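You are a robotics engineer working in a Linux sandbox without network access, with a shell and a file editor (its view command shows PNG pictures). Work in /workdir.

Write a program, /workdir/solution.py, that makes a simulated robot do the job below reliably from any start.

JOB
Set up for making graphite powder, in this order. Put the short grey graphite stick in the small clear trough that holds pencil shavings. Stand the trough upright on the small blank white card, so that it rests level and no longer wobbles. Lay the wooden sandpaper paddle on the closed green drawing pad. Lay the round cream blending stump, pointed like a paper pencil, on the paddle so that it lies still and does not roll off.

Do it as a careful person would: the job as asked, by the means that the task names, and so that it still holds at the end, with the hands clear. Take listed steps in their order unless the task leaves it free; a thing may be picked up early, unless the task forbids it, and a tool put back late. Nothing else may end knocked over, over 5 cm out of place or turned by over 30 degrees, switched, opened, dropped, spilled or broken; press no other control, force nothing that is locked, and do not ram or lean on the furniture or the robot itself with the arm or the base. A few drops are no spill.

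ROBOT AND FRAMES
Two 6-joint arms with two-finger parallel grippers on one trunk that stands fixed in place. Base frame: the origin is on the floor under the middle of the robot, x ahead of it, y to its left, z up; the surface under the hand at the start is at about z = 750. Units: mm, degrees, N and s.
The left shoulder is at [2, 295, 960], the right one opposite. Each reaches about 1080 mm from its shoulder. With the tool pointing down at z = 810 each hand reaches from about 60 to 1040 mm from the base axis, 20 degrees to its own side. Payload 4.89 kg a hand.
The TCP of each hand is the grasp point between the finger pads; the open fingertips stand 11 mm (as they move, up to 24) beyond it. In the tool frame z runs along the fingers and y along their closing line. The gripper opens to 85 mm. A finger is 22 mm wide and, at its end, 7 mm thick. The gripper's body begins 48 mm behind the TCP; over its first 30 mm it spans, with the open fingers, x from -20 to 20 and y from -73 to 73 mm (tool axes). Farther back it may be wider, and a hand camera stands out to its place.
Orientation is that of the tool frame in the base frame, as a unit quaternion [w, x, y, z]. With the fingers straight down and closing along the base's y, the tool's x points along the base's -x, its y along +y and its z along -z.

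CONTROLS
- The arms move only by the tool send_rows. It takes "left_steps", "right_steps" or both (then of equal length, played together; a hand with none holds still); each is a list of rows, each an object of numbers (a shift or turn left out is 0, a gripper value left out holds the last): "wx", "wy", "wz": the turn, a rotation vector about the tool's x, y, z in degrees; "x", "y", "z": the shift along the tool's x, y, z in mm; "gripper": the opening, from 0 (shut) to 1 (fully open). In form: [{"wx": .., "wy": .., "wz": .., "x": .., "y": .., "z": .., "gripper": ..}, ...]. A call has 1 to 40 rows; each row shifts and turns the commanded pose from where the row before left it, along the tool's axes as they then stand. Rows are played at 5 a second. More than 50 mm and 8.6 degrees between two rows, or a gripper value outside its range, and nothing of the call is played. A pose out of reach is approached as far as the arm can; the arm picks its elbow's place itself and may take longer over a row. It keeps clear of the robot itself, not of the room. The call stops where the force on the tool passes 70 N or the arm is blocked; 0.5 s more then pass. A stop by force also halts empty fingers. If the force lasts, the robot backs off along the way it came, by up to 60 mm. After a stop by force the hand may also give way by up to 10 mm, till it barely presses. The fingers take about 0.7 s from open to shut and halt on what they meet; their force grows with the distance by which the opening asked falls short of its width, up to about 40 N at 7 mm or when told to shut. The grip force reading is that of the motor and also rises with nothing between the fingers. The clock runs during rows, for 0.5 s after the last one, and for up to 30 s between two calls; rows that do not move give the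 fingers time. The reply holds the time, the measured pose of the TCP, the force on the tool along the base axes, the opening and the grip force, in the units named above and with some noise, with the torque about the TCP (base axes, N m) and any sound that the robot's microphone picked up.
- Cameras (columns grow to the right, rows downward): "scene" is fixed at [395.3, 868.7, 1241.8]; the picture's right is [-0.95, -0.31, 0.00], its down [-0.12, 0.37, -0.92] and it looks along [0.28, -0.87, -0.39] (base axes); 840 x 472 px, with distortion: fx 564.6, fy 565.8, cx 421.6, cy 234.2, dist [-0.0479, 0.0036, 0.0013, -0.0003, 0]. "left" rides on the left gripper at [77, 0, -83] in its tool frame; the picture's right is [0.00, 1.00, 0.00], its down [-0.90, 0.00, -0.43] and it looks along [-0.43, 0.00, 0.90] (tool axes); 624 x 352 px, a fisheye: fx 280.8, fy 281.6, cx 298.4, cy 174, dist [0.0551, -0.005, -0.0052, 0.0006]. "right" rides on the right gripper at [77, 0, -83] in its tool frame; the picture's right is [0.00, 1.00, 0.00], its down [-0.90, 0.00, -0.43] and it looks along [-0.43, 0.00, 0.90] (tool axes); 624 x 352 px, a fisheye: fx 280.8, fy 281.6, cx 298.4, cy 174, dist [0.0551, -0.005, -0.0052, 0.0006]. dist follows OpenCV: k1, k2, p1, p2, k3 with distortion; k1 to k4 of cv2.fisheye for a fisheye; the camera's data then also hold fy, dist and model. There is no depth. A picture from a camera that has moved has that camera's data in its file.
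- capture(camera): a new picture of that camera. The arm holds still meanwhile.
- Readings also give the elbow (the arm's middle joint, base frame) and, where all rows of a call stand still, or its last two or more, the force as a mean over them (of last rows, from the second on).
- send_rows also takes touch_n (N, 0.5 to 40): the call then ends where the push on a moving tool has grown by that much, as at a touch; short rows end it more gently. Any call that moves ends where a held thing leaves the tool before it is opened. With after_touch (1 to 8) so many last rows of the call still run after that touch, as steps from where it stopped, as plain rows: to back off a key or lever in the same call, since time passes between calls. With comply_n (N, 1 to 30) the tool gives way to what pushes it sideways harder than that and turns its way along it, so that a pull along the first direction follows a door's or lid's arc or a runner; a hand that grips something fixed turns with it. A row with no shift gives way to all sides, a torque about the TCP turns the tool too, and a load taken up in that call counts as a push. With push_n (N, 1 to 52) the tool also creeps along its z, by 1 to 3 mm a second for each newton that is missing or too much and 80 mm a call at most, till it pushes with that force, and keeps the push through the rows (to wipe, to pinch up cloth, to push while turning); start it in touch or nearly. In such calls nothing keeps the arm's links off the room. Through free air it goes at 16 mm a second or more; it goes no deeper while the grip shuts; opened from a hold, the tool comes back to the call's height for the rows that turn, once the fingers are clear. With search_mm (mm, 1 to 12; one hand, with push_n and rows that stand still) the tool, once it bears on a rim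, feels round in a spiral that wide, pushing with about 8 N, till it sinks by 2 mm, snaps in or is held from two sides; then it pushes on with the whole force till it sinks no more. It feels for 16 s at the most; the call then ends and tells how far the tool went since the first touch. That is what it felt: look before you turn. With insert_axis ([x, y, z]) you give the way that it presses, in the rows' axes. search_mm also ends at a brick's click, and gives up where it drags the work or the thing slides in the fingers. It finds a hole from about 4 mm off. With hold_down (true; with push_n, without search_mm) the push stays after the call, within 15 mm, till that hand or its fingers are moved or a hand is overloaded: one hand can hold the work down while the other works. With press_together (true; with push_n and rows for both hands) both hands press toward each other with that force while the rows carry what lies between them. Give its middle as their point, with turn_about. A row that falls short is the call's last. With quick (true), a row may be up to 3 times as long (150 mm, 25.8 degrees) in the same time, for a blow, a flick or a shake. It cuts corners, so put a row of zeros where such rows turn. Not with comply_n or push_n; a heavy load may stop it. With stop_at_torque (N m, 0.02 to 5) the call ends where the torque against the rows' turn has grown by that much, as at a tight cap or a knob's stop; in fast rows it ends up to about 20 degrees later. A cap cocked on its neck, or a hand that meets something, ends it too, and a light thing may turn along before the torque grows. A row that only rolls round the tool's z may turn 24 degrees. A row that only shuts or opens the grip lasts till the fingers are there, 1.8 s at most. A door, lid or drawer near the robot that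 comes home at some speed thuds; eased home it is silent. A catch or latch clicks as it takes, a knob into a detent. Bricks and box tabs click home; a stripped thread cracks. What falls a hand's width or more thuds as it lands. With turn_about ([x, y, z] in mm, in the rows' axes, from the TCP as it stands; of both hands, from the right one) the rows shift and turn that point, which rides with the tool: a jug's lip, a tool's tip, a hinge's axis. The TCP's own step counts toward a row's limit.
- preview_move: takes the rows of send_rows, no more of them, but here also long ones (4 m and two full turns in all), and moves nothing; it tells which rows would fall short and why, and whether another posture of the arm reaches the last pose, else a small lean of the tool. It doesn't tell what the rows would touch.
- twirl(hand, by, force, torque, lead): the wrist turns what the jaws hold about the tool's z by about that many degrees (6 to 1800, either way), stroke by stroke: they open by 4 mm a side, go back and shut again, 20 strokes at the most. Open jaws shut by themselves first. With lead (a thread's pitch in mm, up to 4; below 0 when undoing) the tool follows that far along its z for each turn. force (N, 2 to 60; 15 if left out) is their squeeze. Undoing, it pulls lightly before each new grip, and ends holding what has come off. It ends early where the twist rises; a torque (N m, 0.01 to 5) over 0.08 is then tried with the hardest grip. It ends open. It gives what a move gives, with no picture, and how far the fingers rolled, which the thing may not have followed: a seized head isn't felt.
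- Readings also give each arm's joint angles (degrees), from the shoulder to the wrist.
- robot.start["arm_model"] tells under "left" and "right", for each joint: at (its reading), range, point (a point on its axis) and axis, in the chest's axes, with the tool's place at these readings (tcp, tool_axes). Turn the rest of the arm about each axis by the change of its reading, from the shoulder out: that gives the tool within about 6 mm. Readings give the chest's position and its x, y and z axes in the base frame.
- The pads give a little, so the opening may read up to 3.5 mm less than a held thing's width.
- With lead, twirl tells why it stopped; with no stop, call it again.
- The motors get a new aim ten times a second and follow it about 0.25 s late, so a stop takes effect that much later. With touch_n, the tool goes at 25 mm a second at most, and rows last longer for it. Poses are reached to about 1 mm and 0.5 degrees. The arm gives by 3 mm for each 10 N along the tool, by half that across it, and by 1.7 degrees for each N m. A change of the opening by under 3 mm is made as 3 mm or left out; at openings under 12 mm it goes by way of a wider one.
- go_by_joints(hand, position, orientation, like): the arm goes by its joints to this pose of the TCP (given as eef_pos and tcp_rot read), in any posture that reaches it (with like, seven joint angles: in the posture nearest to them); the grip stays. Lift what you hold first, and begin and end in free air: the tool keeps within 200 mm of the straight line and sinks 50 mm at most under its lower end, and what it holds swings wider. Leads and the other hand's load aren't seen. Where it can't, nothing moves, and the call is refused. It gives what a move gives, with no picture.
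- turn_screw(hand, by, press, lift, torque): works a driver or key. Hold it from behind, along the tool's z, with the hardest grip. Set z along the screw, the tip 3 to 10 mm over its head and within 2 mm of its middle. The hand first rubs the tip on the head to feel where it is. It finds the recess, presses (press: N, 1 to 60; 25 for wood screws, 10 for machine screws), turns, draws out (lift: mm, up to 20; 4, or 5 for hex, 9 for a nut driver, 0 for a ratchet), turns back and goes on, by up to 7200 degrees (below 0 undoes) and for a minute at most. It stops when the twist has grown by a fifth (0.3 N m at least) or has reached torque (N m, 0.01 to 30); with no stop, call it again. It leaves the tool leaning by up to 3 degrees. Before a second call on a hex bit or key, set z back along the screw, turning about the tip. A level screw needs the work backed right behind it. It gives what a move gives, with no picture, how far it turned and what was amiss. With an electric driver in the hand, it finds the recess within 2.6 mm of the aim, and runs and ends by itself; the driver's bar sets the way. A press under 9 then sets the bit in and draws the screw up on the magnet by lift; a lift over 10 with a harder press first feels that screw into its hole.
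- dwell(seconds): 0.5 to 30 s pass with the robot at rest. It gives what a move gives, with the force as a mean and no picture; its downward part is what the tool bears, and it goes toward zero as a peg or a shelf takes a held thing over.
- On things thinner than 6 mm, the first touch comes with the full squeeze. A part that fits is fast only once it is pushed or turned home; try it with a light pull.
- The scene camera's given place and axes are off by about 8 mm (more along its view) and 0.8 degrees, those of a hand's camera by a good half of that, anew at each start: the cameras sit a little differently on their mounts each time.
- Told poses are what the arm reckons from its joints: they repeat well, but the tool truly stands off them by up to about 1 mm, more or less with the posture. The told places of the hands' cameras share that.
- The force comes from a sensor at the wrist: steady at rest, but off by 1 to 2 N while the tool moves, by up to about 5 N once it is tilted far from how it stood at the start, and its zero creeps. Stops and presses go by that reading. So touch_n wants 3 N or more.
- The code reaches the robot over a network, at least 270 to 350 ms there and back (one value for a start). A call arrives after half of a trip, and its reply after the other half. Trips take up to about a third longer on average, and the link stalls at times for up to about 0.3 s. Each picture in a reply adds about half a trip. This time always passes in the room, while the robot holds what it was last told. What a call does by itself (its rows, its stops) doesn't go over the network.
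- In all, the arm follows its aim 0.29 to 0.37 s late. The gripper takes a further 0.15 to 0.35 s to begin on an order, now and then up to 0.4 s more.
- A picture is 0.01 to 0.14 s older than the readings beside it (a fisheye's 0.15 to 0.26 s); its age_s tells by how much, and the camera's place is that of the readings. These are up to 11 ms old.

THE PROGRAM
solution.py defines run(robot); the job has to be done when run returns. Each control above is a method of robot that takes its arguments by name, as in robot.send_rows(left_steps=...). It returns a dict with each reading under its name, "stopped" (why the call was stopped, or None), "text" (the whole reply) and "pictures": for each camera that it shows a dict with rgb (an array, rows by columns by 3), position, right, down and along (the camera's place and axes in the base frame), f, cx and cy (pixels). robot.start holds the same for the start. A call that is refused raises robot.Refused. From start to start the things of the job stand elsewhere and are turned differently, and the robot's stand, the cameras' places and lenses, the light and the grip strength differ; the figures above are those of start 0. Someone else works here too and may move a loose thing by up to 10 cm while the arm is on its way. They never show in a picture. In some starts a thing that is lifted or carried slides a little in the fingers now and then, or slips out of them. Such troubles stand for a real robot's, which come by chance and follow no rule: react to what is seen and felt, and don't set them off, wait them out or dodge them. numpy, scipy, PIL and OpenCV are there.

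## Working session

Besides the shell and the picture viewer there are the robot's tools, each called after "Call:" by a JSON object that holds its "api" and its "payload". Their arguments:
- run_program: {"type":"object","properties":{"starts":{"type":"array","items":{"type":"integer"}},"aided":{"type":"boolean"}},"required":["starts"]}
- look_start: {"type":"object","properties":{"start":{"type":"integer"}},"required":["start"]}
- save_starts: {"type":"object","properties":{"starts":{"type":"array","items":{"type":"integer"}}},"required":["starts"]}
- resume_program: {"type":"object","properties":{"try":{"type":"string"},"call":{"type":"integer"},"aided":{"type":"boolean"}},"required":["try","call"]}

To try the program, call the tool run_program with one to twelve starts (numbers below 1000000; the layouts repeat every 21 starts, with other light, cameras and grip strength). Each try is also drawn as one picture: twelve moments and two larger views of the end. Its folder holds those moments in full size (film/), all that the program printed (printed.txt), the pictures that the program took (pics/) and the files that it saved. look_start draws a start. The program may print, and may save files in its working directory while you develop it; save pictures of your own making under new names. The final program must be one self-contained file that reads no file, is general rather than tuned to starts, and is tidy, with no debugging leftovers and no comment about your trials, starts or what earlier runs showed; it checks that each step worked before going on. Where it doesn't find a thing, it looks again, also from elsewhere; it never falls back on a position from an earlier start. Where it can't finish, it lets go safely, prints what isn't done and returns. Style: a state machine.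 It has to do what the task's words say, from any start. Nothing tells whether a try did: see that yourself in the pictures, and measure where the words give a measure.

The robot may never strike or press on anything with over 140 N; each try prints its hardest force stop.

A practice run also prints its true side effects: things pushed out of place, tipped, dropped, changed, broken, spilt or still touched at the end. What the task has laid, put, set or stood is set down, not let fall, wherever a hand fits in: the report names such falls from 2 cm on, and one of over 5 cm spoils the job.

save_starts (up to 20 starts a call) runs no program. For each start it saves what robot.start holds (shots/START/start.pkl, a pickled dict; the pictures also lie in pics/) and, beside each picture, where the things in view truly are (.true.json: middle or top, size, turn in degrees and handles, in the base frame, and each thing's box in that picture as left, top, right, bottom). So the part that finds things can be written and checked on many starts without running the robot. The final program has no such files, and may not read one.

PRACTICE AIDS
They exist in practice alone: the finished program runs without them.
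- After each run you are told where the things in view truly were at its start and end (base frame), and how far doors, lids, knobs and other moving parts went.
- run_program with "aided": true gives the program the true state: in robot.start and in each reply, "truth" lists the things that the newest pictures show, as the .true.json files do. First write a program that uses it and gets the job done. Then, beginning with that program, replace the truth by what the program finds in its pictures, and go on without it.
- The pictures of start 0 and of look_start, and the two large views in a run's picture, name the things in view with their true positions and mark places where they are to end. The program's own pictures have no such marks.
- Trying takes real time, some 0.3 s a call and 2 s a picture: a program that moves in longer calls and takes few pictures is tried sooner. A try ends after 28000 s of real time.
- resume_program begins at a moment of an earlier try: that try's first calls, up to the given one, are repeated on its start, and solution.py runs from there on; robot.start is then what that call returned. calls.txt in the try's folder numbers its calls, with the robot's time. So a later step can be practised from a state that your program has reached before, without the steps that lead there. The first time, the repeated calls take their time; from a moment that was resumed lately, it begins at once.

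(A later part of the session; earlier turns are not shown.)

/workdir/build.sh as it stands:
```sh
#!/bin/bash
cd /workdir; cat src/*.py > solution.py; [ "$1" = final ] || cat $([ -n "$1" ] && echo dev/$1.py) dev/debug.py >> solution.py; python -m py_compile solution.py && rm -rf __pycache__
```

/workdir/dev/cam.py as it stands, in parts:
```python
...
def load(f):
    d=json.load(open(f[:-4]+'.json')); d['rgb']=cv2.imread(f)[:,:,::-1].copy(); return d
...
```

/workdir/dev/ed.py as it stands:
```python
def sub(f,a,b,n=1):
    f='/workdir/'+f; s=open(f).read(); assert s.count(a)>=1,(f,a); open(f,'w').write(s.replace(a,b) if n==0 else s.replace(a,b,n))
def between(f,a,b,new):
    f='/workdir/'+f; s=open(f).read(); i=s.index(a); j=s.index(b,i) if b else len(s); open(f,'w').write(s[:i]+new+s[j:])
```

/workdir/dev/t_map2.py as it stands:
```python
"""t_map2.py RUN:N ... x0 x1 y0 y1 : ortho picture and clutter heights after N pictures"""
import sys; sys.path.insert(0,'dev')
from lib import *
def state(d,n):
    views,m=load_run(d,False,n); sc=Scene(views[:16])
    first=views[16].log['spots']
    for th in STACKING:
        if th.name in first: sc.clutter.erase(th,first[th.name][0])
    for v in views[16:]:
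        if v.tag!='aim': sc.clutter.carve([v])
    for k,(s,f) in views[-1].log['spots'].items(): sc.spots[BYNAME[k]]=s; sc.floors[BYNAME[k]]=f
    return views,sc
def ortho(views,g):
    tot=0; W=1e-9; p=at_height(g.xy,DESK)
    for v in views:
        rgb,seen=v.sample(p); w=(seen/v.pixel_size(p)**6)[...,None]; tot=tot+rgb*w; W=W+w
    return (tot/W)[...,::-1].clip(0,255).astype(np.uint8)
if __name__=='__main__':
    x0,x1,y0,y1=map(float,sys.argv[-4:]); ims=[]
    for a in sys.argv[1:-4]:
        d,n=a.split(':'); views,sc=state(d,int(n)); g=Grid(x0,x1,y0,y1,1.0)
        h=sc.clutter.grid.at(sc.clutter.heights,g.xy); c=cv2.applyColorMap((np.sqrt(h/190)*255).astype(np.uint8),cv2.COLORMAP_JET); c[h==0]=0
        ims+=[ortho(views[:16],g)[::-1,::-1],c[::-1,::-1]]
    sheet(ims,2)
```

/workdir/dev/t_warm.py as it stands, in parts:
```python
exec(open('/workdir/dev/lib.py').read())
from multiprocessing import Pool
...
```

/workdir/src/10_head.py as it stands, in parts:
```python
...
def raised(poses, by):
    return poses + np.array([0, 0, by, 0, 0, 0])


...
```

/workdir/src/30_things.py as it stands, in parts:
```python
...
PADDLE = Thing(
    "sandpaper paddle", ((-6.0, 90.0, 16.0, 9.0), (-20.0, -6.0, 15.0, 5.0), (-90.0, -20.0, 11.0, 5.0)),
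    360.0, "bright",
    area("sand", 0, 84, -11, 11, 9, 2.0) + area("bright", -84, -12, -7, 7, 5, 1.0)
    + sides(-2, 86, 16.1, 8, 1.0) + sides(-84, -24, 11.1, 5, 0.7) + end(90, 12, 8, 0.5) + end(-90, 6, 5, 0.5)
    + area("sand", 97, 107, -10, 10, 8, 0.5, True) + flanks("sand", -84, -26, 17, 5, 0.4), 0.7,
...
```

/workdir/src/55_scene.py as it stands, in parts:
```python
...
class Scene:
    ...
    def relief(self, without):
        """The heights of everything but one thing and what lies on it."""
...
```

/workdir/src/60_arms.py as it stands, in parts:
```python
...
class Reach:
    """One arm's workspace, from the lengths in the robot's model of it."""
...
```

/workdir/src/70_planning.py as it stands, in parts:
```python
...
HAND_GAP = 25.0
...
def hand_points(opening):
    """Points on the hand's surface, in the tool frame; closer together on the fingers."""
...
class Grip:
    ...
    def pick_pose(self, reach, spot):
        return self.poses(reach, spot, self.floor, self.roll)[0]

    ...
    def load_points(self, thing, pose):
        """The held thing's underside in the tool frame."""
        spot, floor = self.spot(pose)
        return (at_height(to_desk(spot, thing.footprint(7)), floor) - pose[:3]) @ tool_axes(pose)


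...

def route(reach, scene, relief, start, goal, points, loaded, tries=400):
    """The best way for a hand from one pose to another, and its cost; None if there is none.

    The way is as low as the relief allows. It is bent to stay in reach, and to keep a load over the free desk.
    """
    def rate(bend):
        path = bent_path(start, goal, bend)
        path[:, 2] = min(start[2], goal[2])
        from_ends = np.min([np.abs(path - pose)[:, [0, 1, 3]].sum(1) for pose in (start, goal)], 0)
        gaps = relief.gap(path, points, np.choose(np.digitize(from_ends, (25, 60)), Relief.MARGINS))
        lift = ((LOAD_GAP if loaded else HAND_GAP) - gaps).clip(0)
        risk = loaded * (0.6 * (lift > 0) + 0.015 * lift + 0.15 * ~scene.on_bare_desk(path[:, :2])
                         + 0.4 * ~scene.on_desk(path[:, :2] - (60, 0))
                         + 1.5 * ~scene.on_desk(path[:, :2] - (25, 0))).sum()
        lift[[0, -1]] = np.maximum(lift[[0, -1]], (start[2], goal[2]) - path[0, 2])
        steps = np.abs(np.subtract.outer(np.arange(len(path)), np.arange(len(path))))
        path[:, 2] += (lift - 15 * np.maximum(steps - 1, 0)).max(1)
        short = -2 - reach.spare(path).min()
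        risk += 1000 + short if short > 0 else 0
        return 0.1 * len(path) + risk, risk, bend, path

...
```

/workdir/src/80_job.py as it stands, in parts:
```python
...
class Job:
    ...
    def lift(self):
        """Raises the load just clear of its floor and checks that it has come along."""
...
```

View /workdir/view/a.png

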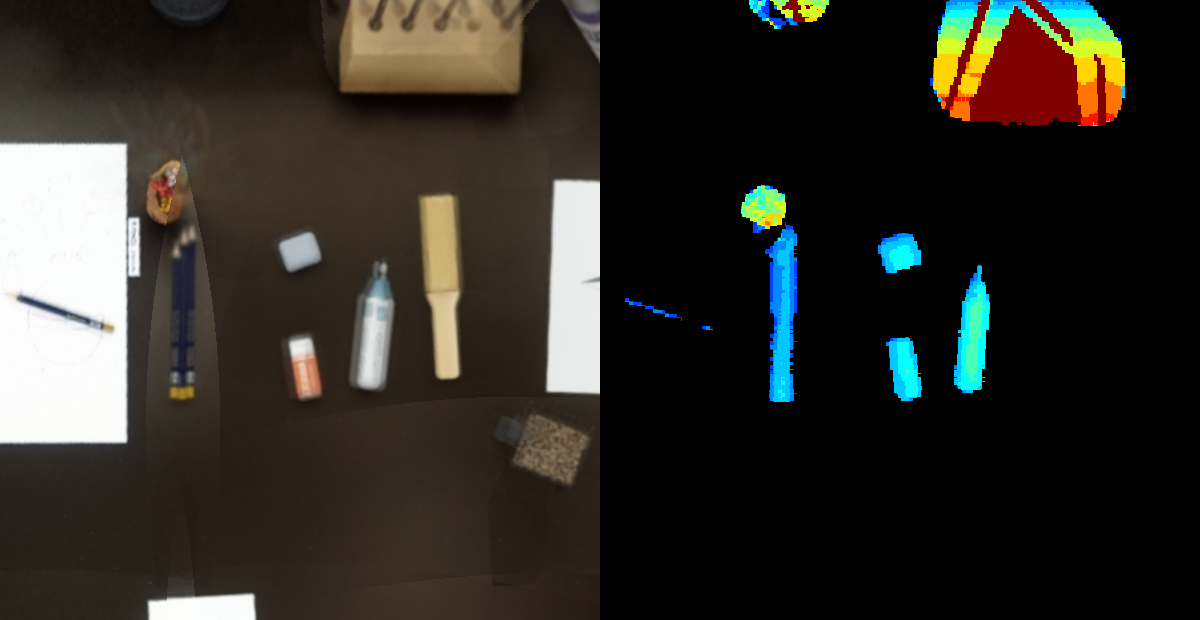

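```bash
cd /workdir && export OMP_NUM_THREADS=1 && cat > /tmp/e.py <<'EOF'
import sys; sys.path.insert(0,'/workdir/dev')
from ed import *
P='src/70_planning.py'
sub(P,'''def route(reach,''','''def sloped(lifts):
    """The heights along a path that climbs to each of these lifts in good time."""
    steps = np.abs(np.subtract.outer(np.arange(len(lifts)), np.arange(len(lifts))))
    return (lifts - 15 * np.maximum(steps - 1, 0)).max(1)


def route(reach,''')
sub(P,'''0.015 * lift + 0.15''','''0.015 * sloped(lift) + 0.15''')
sub(P,'''        steps = np.abs(np.subtract.outer(np.arange(len(path)), np.arange(len(path))))
        path[:, 2] += (lift - 15 * np.maximum(steps - 1, 0)).max(1)
''','''        path[:, 2] += sloped(lift)
''')
EOF
cat > /tmp/v.py <<'EOF'
import sys; sys.path.insert(0,'dev')
from t_map2 import *
views,sc=state('runs/040_start95',25)
st=pickle.load(open(sorted(glob.glob('shots/*/start.pkl'))[0],'rb')); reach=Reach(st['arm_model']['right'],np.array(st['chest position']))
g=views[24].grip; sc.spots[PADDLE]=np.array([908.8,-260.2,3.7])
for dx in (0,4,8):
    start=raised(g.pick_pose(reach,sc.spots[PADDLE]+(dx,0,0)),18); pts=np.concatenate([hand_points(32),g.load_points(PADDLE,start)])
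    t=time.time(); w=route(reach,sc,sc.relief(PADDLE),start,np.array([617.8,236.2,805,6.9,16,0]),pts,True); print(dx,round(w[1],1),round(time.time()-t,1),w[0][:,2].round().astype(int).tolist())
EOF
python /tmp/v.py; python /tmp/e.py; python /tmp/v.py
```

```text
0 8.2 0.5 [989, 989, 974, 959, 944, 929, 914, 899, 884, 869, 854, 839, 824, 809, 795, 795, 795, 795, 795, 795, 795, 795, 795, 795, 795, 795, 795, 795, 795, 795, 795, 795, 795, 795, 795, 795, 795, 795, 795, 795, 805, 805, 805]
4 8.6 0.5 [989, 989, 974, 959, 944, 929, 914, 899, 884, 869, 854, 839, 824, 809, 795, 795, 795, 795, 795, 795, 795, 795, 795, 795, 795, 795, 795, 795, 795, 795, 795, 795, 795, 795, 795, 795, 795, 795, 795, 795, 795, 805, 805, 805]
8 11.6 0.5 [989, 989, 989, 974, 959, 944, 929, 914, 899, 884, 869, 854, 839, 824, 809, 795, 795, 795, 795, 795, 795, 795, 795, 795, 795, 795, 795, 795, 795, 795, 795, 795, 795, 795, 795, 795, 795, 795, 795, 805, 805, 805]
0 28.4 0.5 [989, 989, 974, 959, 944, 929, 914, 899, 884, 869, 854, 839, 824, 809, 795, 795, 795, 795, 795, 795, 795, 795, 795, 795, 795, 795, 795, 795, 795, 795, 795, 795, 795, 795, 795, 795, 795, 795, 795, 795, 805, 805, 805]
4 29.0 0.5 [989, 989, 974, 959, 944, 929, 914, 899, 884, 869, 854, 839, 824, 809, 795, 795, 795, 795, 795, 795, 795, 795, 795, 795, 795, 795, 795, 795, 795, 795, 795, 795, 795, 795, 795, 795, 795, 795, 795, 795, 795, 795, 795, 795, 805, 805, 805]
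8 39.2 0.5 [989, 989, 989, 974, 959, 944, 929, 914, 899, 884, 869, 854, 839, 827, 827, 817, 802, 795, 795, 795, 795, 795, 795, 795, 795, 795, 795, 795, 795, 795, 795, 795, 805, 805, 805]
```

```bash
cd /workdir && export OMP_NUM_THREADS=1 && cat > /tmp/e.py <<'EOF'
import sys; sys.path.insert(0,'/workdir/dev')
from ed import *
P='src/70_planning.py'
sub(P,''' - gaps).clip(0)
''',''' - gaps).clip(0)
        lift[0] = min(lift[0], HAND_GAP)    # a tall neighbour at the start is left sideways, not climbed
''')
EOF
python /tmp/e.py; python /tmp/v.py | cut -c1-120; ./build.sh
```

```text
0 6.2 0.5 [820, 820, 805, 795, 795, 795, 795, 795, 795, 795, 795, 795, 795, 795, 795, 795, 795, 795, 795, 795, 795, 795,
4 7.2 0.5 [820, 820, 805, 795, 795, 795, 795, 795, 795, 795, 795, 795, 795, 795, 795, 795, 795, 795, 795, 795, 795, 795,
8 6.9 0.5 [820, 820, 805, 795, 795, 795, 795, 795, 795, 795, 795, 795, 795, 795, 795, 795, 795, 795, 795, 795, 795, 795,
```

Call:
{"api": "run_program", "payload": {"starts": [99,100,101,102,103,104,105], "aided": true}}

```text
start 99: the program ran to its end; ended at 308 s after 116 calls; force stops 0; side effects: none; picture: runs/041_start99/film.png
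truly, at the start (base frame, mm): graphite stick middle [543.0, -606.0, 753.0], turned -82.0 degrees; shavings tray middle [543.0, -275.0, 769.0], turned -14.0 degrees; small mount board middle [487.0, -124.0, 751.0], turned -169.0 degrees; sandpaper lead pointer middle [826.0, -310.0, 754.0], turned -169.0 degrees; drawing pad middle [479.0, 101.0, 755.0], turned -113.0 degrees; blending stump middle [792.0, 528.0, 755.0], turned -150.0 degrees; sharpener crank middle [625.0, -676.0, 830.0], turned to 90.0 degrees (shut 0.0, open 360.0); shading study middle [830.0, -445.0, 751.0], turned -2.0 degrees; drawing pencil middle [807.0, 120.0, 754.0], turned 71.0 degrees; drawing pencil middle [798.0, 4.0, 753.0], turned -1.0 degrees; drawing pencil middle [803.0, -4.0, 753.0], turned -1.0 degrees; drawing pencil middle [805.0, -11.0, 753.0], turned -1.0 degrees; sketch sheet middle [825.0, 158.0, 750.0], its own corners [[676.0, 263.0, 750.0], [677.0, 53.0, 750.0], [974.0, 53.0, 750.0], [973.0, 263.0, 750.0]], 100% lying open; battery eraser middle [784.0, -194.0, 759.0], turned -6.0 degrees; eraser button middle [804.0, -196.0, 769.0], slid to -0.0 (shut 0.0, open 2.0); block eraser middle [750.0, -125.0, 756.0], turned 10.0 degrees
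truly, at the end (base frame, mm): graphite stick middle [490.0, -123.0, 760.0], turned -92.0 degrees; shavings tray middle [482.0, -127.0, 771.0], turned -63.0 degrees; small mount board middle [487.0, -124.0, 751.0], turned -169.0 degrees; sandpaper lead pointer middle [473.0, 105.0, 764.0], turned -172.0 degrees; drawing pad middle [479.0, 101.0, 755.0], turned -113.0 degrees; blending stump middle [442.0, 98.0, 774.0], turned -172.0 degrees; sharpener crank middle [625.0, -676.0, 830.0], turned to 90.0 degrees (shut 0.0, open 360.0); left desk drawer middle [600.0, 520.0, 654.0], slid to 0.0 (shut 0.0, open 330.0); sponge middle [650.0, 850.0, 766.0]
truly, parts that move: sharpener crank turns from 0 (shut) to 360 (open) degrees: 90 at the start, 90 to 90 on the way, 90 at the end; eraser button slides from 0 (shut) to 2 (open) mm: -0 at the start, -0 to -0 on the way, -0 at the end; lamp arm turns from 0 (shut) to -70 (open) degrees: -0 at the start, -0 to -0 on the way, -0 at the end; lamp switch turns from -9 (shut) to 9 (open) degrees: 9 at the start, 9 to 9 on the way, 9 at the end; right desk drawer slides from 0 (shut) to 330 (open) mm: 0 at the start, 0 to 0 on the way, 0 at the end; left desk drawer slides from 0 (shut) to 330 (open) mm: 0 at the start, 0 to 0 on the way, 0 at the end; lamp head turns from 0 (shut) to 45 (open) degrees: -0 at the start, -0 to -0 on the way, -0 at the end; eraser nib turns from 0 (shut) to 360 (open) degrees: -0 at the start, -0 to -0 on the way, -0 at the end
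Done: stick in the trough, trough on the card, paddle on the pad, stump on the paddle.
states 41 {} pics 32

start 100: the program ran to its end; ended at 318 s after 117 calls; force stops 0; side effects: none; picture: runs/041_start100/film.png
truly, at the start (base frame, mm): graphite stick middle [526.0, -435.0, 753.0], turned -138.0 degrees; shavings tray middle [585.0, -353.0, 769.0], turned -13.0 degrees; small mount board middle [645.0, -32.0, 751.0], turned -163.0 degrees; sandpaper lead pointer middle [771.0, -288.0, 754.0], turned -150.0 degrees; drawing pad middle [695.0, 180.0, 755.0], turned -3.0 degrees; blending stump middle [736.0, 414.0, 755.0], turned 67.0 degrees; sharpener crank middle [725.0, -676.0, 830.0], turned to 90.0 degrees (shut 0.0, open 360.0)
truly, at the end (base frame, mm): graphite stick middle [650.0, -29.0, 760.0], turned 165.0 degrees; shavings tray middle [641.0, -34.0, 771.0], turned -58.0 degrees; small mount board middle [645.0, -32.0, 751.0], turned -163.0 degrees; sandpaper lead pointer middle [695.0, 173.0, 764.0], turned -123.0 degrees; drawing pad middle [695.0, 180.0, 755.0], turned -3.0 degrees; blending stump middle [679.0, 148.0, 774.0], turned 57.0 degrees; sharpener crank middle [725.0, -676.0, 830.0], turned to 90.0 degrees (shut 0.0, open 360.0)
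truly, parts that move: sharpener crank turns from 0 (shut) to 360 (open) degrees: 90 at the start, 90 to 90 on the way, 90 at the end; left desk drawer slides from 0 (shut) to 330 (open) mm: 0 at the start, 0 to 0 on the way, 0 at the end; eraser button slides from 0 (shut) to 2 (open) mm: -0 at the start, -0 to -0 on the way, -0 at the end; eraser nib turns from 0 (shut) to 360 (open) degrees: -0 at the start, -0 to -0 on the way, -0 at the end; right desk drawer slides from 0 (shut) to 330 (open) mm: 0 at the start, 0 to 0 on the way, 0 at the end
Done: stick in the trough, trough on the card, paddle on the pad, stump on the paddle.
states 41 {} pics 32

start 101: the program ran to its end; ended at 299 s after 117 calls; force stops 0; side effects: none; picture: runs/041_start101/film.png
truly, at the start (base frame, mm): graphite stick middle [724.0, -216.0, 753.0], turned 113.0 degrees; shavings tray middle [696.0, -415.0, 769.0], turned -18.0 degrees; small mount board middle [575.0, -263.0, 751.0], turned 136.0 degrees; sandpaper lead pointer middle [935.0, -330.0, 754.0], turned -5.0 degrees; drawing pad middle [535.0, 256.0, 755.0], turned 77.0 degrees; blending stump middle [774.0, 390.0, 755.0], turned 8.0 degrees; sharpener crank middle [675.0, -677.0, 830.0], turned to 90.0 degrees (shut 0.0, open 360.0); battery eraser middle [833.0, -194.0, 759.0], turned -6.0 degrees; shading study middle [880.0, -445.0, 751.0], turned -2.0 degrees; eraser button middle [854.0, -197.0, 769.0], slid to -0.0 (shut 0.0, open 2.0); block eraser middle [800.0, -125.0, 756.0], turned 10.0 degrees; eraser nib middle [895.0, -201.0, 759.0], turned to -0.0 degrees (shut 0.0, open 360.0)
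truly, at the end (base frame, mm): graphite stick middle [574.0, -259.0, 760.0], turned -179.0 degrees; shavings tray middle [579.0, -268.0, 771.0], turned 30.0 degrees; small mount board middle [575.0, -263.0, 751.0], turned 136.0 degrees; sandpaper lead pointer middle [541.0, 254.0, 764.0], turned -43.0 degrees; drawing pad middle [535.0, 256.0, 755.0], turned 77.0 degrees; blending stump middle [565.0, 232.0, 774.0], turned -44.0 degrees; sharpener crank middle [675.0, -677.0, 830.0], turned to 90.0 degrees (shut 0.0, open 360.0)
truly, parts that move: sharpener crank turns from 0 (shut) to 360 (open) degrees: 90 at the start, 90 to 90 on the way, 90 at the end; eraser button slides from 0 (shut) to 2 (open) mm: -0 at the start, -0 to -0 on the way, -0 at the end; eraser nib turns from 0 (shut) to 360 (open) degrees: -0 at the start, -0 to -0 on the way, -0 at the end; lamp switch turns from -9 (shut) to 9 (open) degrees: 9 at the start, 9 to 9 on the way, 9 at the end; lamp arm turns from 0 (shut) to -70 (open) degrees: -0 at the start, -0 to -0 on the way, -0 at the end; left desk drawer slides from 0 (shut) to 330 (open) mm: 0 at the start, 0 to 0 on the way, 0 at the end; right desk drawer slides from 0 (shut) to 330 (open) mm: 0 at the start, 0 to 0 on the way, 0 at the end; lamp head turns from 0 (shut) to 45 (open) degrees: -0 at the start, -0 to -0 on the way, -0 at the end
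Done: stick in the trough, trough on the card, paddle on the pad, stump on the paddle.
states 41 {} pics 32

start 102: the program ran to its end; ended at 313 s after 122 calls; force stops 0; side effects: none; picture: runs/041_start102/film.png
truly, at the start (base frame, mm): graphite stick middle [530.0, -541.0, 753.0], turned 84.0 degrees; shavings tray middle [611.0, -34.0, 769.0], turned -49.0 degrees; small mount board middle [480.0, 11.0, 751.0], turned -100.0 degrees; sandpaper lead pointer middle [605.0, -259.0, 754.0], turned 91.0 degrees; drawing pad middle [508.0, 289.0, 755.0], turned -134.0 degrees; blending stump middle [727.0, 390.0, 755.0], turned -6.0 degrees; battery eraser middle [784.0, -144.0, 759.0], turned -6.0 degrees; eraser button middle [804.0, -147.0, 769.0], slid to -0.0 (shut 0.0, open 2.0); block eraser middle [750.0, -75.0, 756.0], turned 10.0 degrees; right desk drawer middle [600.0, -170.0, 654.0], slid to 0.0 (shut 0.0, open 330.0); shading study middle [830.0, -395.0, 751.0], turned -2.0 degrees; drawing pencil middle [798.0, 54.0, 753.0], turned -1.0 degrees; drawing pencil middle [807.0, 170.0, 754.0], turned 71.0 degrees; drawing pencil middle [803.0, 46.0, 753.0], turned -1.0 degrees; drawing pencil middle [805.0, 38.0, 753.0], turned -1.0 degrees; sketch sheet middle [825.0, 208.0, 750.0], its own corners [[676.0, 312.0, 750.0], [677.0, 102.0, 750.0], [974.0, 103.0, 750.0], [973.0, 313.0, 750.0]], 100% lying open
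truly, at the end (base frame, mm): graphite stick middle [483.0, 17.0, 760.0], turned 105.0 degrees; shavings tray middle [478.0, 6.0, 771.0], turned -25.0 degrees; small mount board middle [480.0, 11.0, 751.0], turned -100.0 degrees; sandpaper lead pointer middle [504.0, 296.0, 764.0], turned 106.0 degrees; drawing pad middle [508.0, 289.0, 755.0], turned -134.0 degrees; blending stump middle [496.0, 326.0, 774.0], turned -74.0 degrees; sharpener crank middle [625.0, -627.0, 830.0], turned to 90.0 degrees (shut 0.0, open 360.0)
truly, parts that move: eraser button slides from 0 (shut) to 2 (open) mm: -0 at the start, -0 to -0 on the way, -0 at the end; right desk drawer slides from 0 (shut) to 330 (open) mm: 0 at the start, 0 to 0 on the way, 0 at the end; lamp arm turns from 0 (shut) to -70 (open) degrees: -0 at the start, -0 to -0 on the way, -0 at the end; lamp switch turns from -9 (shut) to 9 (open) degrees: 9 at the start, 9 to 9 on the way, 9 at the end; left desk drawer slides from 0 (shut) to 330 (open) mm: 0 at the start, 0 to 0 on the way, 0 at the end; lamp head turns from 0 (shut) to 45 (open) degrees: -0 at the start, -0 to -0 on the way, -0 at the end; sharpener crank turns from 0 (shut) to 360 (open) degrees: 90 at the start, 90 to 90 on the way, 90 at the end; spray button slides from 0 (shut) to 6 (open) mm: -0 at the start, -0 to -0 on the way, -0 at the end
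Done: stick in the trough, trough on the card, paddle on the pad, stump on the paddle.
states 45 {'choose_step': 6, 'plan': 5, 'approach': 5, 'grasp': 5} pics 33

start 103: the program ran to its end; ended at 310 s after 117 calls; force stops 0; side effects: none; picture: runs/041_start103/film.png
truly, at the start (base frame, mm): graphite stick middle [468.0, -466.0, 753.0], turned -19.0 degrees; shavings tray middle [559.0, -175.0, 769.0], turned -78.0 degrees; small mount board middle [568.0, -24.0, 751.0], turned 29.0 degrees; sandpaper lead pointer middle [789.0, -270.0, 754.0], turned -21.0 degrees; drawing pad middle [566.0, 311.0, 755.0], turned 161.0 degrees; blending stump middle [875.0, 578.0, 755.0], turned -24.0 degrees
truly, at the end (base frame, mm): graphite stick middle [576.0, -23.0, 760.0], turned -46.0 degrees; shavings tray middle [565.0, -25.0, 771.0], turned -77.0 degrees; small mount board middle [568.0, -24.0, 751.0], turned 29.0 degrees; sandpaper lead pointer middle [570.0, 317.0, 764.0], turned -79.0 degrees; drawing pad middle [566.0, 311.0, 755.0], turned 161.0 degrees; blending stump middle [577.0, 284.0, 774.0], turned -79.0 degrees; sharpener crank middle [675.0, -626.0, 830.0], turned to 90.0 degrees (shut 0.0, open 360.0)
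truly, parts that move: left desk drawer slides from 0 (shut) to 330 (open) mm: 0 at the start, 0 to 0 on the way, 0 at the end; right desk drawer slides from 0 (shut) to 330 (open) mm: 0 at the start, 0 to 0 on the way, 0 at the end; lamp switch turns from -9 (shut) to 9 (open) degrees: 9 at the start, 9 to 9 on the way, 9 at the end; lamp arm turns from 0 (shut) to -70 (open) degrees: -0 at the start, -0 to -0 on the way, -0 at the end; sharpener crank turns from 0 (shut) to 360 (open) degrees: 90 at the start, 90 to 90 on the way, 90 at the end; eraser button slides from 0 (shut) to 2 (open) mm: -0 at the start, -0 to -0 on the way, -0 at the end; eraser nib turns from 0 (shut) to 360 (open) degrees: -0 at the start, -0 to -0 on the way, -0 at the end; spray button slides from 0 (shut) to 6 (open) mm: -0 at the start, -0 to -0 on the way, -0 at the end
Done: stick in the trough, trough on the card, paddle on the pad, stump on the paddle.
states 41 {} pics 32

start 104: the program ran to its end; ended at 329 s after 118 calls; force stops 0; side effects: none; picture: runs/041_start104/film.png
truly, at the start (base frame, mm): graphite stick middle [641.0, -435.0, 753.0], turned 11.0 degrees; shavings tray middle [721.0, -260.0, 769.0], turned 28.0 degrees; small mount board middle [659.0, -19.0, 751.0], turned 164.0 degrees; sandpaper lead pointer middle [944.0, -312.0, 754.0], turned 2.0 degrees; drawing pad middle [619.0, 350.0, 755.0], turned -95.0 degrees; blending stump middle [900.0, 372.0, 755.0], turned 46.0 degrees; sharpener crank middle [725.0, -677.0, 830.0], turned to 90.0 degrees (shut 0.0, open 360.0); shading study middle [930.0, -445.0, 751.0], turned -2.0 degrees; battery eraser middle [883.0, -195.0, 759.0], turned -6.0 degrees; eraser button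 middle [904.0, -197.0, 769.0], slid to -0.0 (shut 0.0, open 2.0); drawing pencil middle [898.0, 4.0, 753.0], turned -1.0 degrees; drawing pencil middle [907.0, 120.0, 754.0], turned 71.0 degrees
truly, at the end (base frame, mm): graphite stick middle [653.0, -18.0, 760.0], turned 27.0 degrees; shavings tray middle [662.0, -23.0, 771.0], turned 59.0 degrees; small mount board middle [659.0, -19.0, 751.0], turned 164.0 degrees; sandpaper lead pointer middle [610.0, 335.0, 764.0], turned 15.0 degrees; drawing pad middle [619.0, 350.0, 755.0], turned -95.0 degrees; blending stump middle [641.0, 344.0, 774.0], turned 16.0 degrees; sharpener crank middle [725.0, -677.0, 830.0], turned to 90.0 degrees (shut 0.0, open 360.0)
truly, parts that move: sharpener crank turns from 0 (shut) to 360 (open) degrees: 90 at the start, 90 to 90 on the way, 90 at the end; eraser button slides from 0 (shut) to 2 (open) mm: -0 at the start, -0 to -0 on the way, -0 at the end; left desk drawer slides from 0 (shut) to 330 (open) mm: 0 at the start, 0 to 0 on the way, 0 at the end; eraser nib turns from 0 (shut) to 360 (open) degrees: -0 at the start, -0 to -0 on the way, -0 at the end; right desk drawer slides from 0 (shut) to 330 (open) mm: 0 at the start, 0 to 0 on the way, 0 at the end; lamp switch turns from -9 (shut) to 9 (open) degrees: 9 at the start, 9 to 9 on the way, 9 at the end
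Done: stick in the trough, trough on the card, paddle on the pad, stump on the paddle.
states 41 {} pics 32

start 105: the program ran to its end; ended at 362 s after 131 calls; force stops 0; side effects: none; picture: runs/041_start105/film.png
truly, at the start (base frame, mm): graphite stick middle [629.0, -515.0, 753.0], turned 118.0 degrees; shavings tray middle [493.0, -411.0, 769.0], turned -23.0 degrees; small mount board middle [546.0, -117.0, 751.0], turned -19.0 degrees; sandpaper lead pointer middle [988.0, -219.0, 754.0], turned 52.0 degrees; drawing pad middle [597.0, 159.0, 755.0], turned -75.0 degrees; blending stump middle [920.0, 376.0, 755.0], turned 57.0 degrees; sharpener crank middle [675.0, -627.0, 830.0], turned to 90.0 degrees (shut 0.0, open 360.0); shading study middle [880.0, -395.0, 751.0], turned -2.0 degrees; drawing pencil middle [848.0, 54.0, 753.0], turned -1.0 degrees; block eraser middle [800.0, -75.0, 756.0], turned 10.0 degrees; drawing pencil middle [853.0, 46.0, 753.0], turned -1.0 degrees; drawing pencil middle [855.0, 38.0, 753.0], turned -1.0 degrees; battery eraser middle [834.0, -144.0, 759.0], turned -6.0 degrees; eraser button middle [854.0, -147.0, 769.0], slid to -0.0 (shut 0.0, open 2.0); drawing pencil middle [857.0, 170.0, 754.0], turned 71.0 degrees
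truly, at the end (base frame, mm): graphite stick middle [539.0, -113.0, 760.0], turned -98.0 degrees; shavings tray middle [547.0, -120.0, 771.0], turned 55.0 degrees; small mount board middle [546.0, -117.0, 751.0], turned -19.0 degrees; sandpaper lead pointer middle [592.0, 158.0, 764.0], turned 45.0 degrees; drawing pad middle [597.0, 159.0, 755.0], turned -75.0 degrees; blending stump middle [616.0, 182.0, 774.0], turned 45.0 degrees; sharpener crank middle [675.0, -627.0, 830.0], turned to 90.0 degrees (shut 0.0, open 360.0)
truly, parts that move: sharpener crank turns from 0 (shut) to 360 (open) degrees: 90 at the start, 90 to 90 on the way, 90 at the end; eraser button slides from 0 (shut) to 2 (open) mm: -0 at the start, -0 to -0 on the way, -0 at the end; lamp switch turns from -9 (shut) to 9 (open) degrees: 9 at the start, 9 to 9 on the way, 9 at the end; lamp arm turns from 0 (shut) to -70 (open) degrees: -0 at the start, -0 to -0 on the way, -0 at the end; left desk drawer slides from 0 (shut) to 330 (open) mm: 0 at the start, 0 to 0 on the way, 0 at the end; right desk drawer slides from 0 (shut) to 330 (open) mm: 0 at the start, 0 to 0 on the way, 0 at the end; eraser nib turns from 0 (shut) to 360 (open) degrees: -0 at the start, -0 to -0 on the way, -0 at the end; spray button slides from 0 (shut) to 6 (open) mm: -0 at the start, -0 to -0 on the way, -0 at the end
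Done: stick in the trough, trough on the card, paddle on the pad, stump on the paddle.
states 43 {'plan': 5, 'inspect': 1} pics 37
```

```bash
cd /workdir && cat build.sh && ./build.sh final && wc -l solution.py && awk 'length>120' solution.py | wc -l && grep -n -i -E "debug|truth|open\(|imwrite|\.save|start ?[0-9]|trial|earlier run" solution.py; python -m pyflakes solution.py 2>&1 | head; python -c "import ast;ast.parse(open('solution.py').read())"
```

```text
#!/bin/bash
cd /workdir; cat src/*.py > solution.py; [ "$1" = final ] || cat $([ -n "$1" ] && echo dev/$1.py) dev/debug.py >> solution.py; python -m py_compile solution.py && rm -rf __pycache__
1662 solution.py
0
245:        trial = dict(zip(HANDS, x[:12].reshape(2, 6)))
246:        place, axes = map(np.array, zip(*(view.frame(trial[view.hand]) for view in views)))
571:        trials = np.c_[to_desk(spot, offsets[:, :2] * stride), spot[2] + offsets[:, 2] * stride]
572:        matches = evidence.match(thing.marks, trials, floor, blur)
574:        spot = trials[best]
1160:        trial = rate(change if attempt < tries / 2 else bend + change / 3)
1161:        if trial[0] < cost:
1162:            cost, risk, bend, path = trial
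python3.13: No module named pyflakes
```

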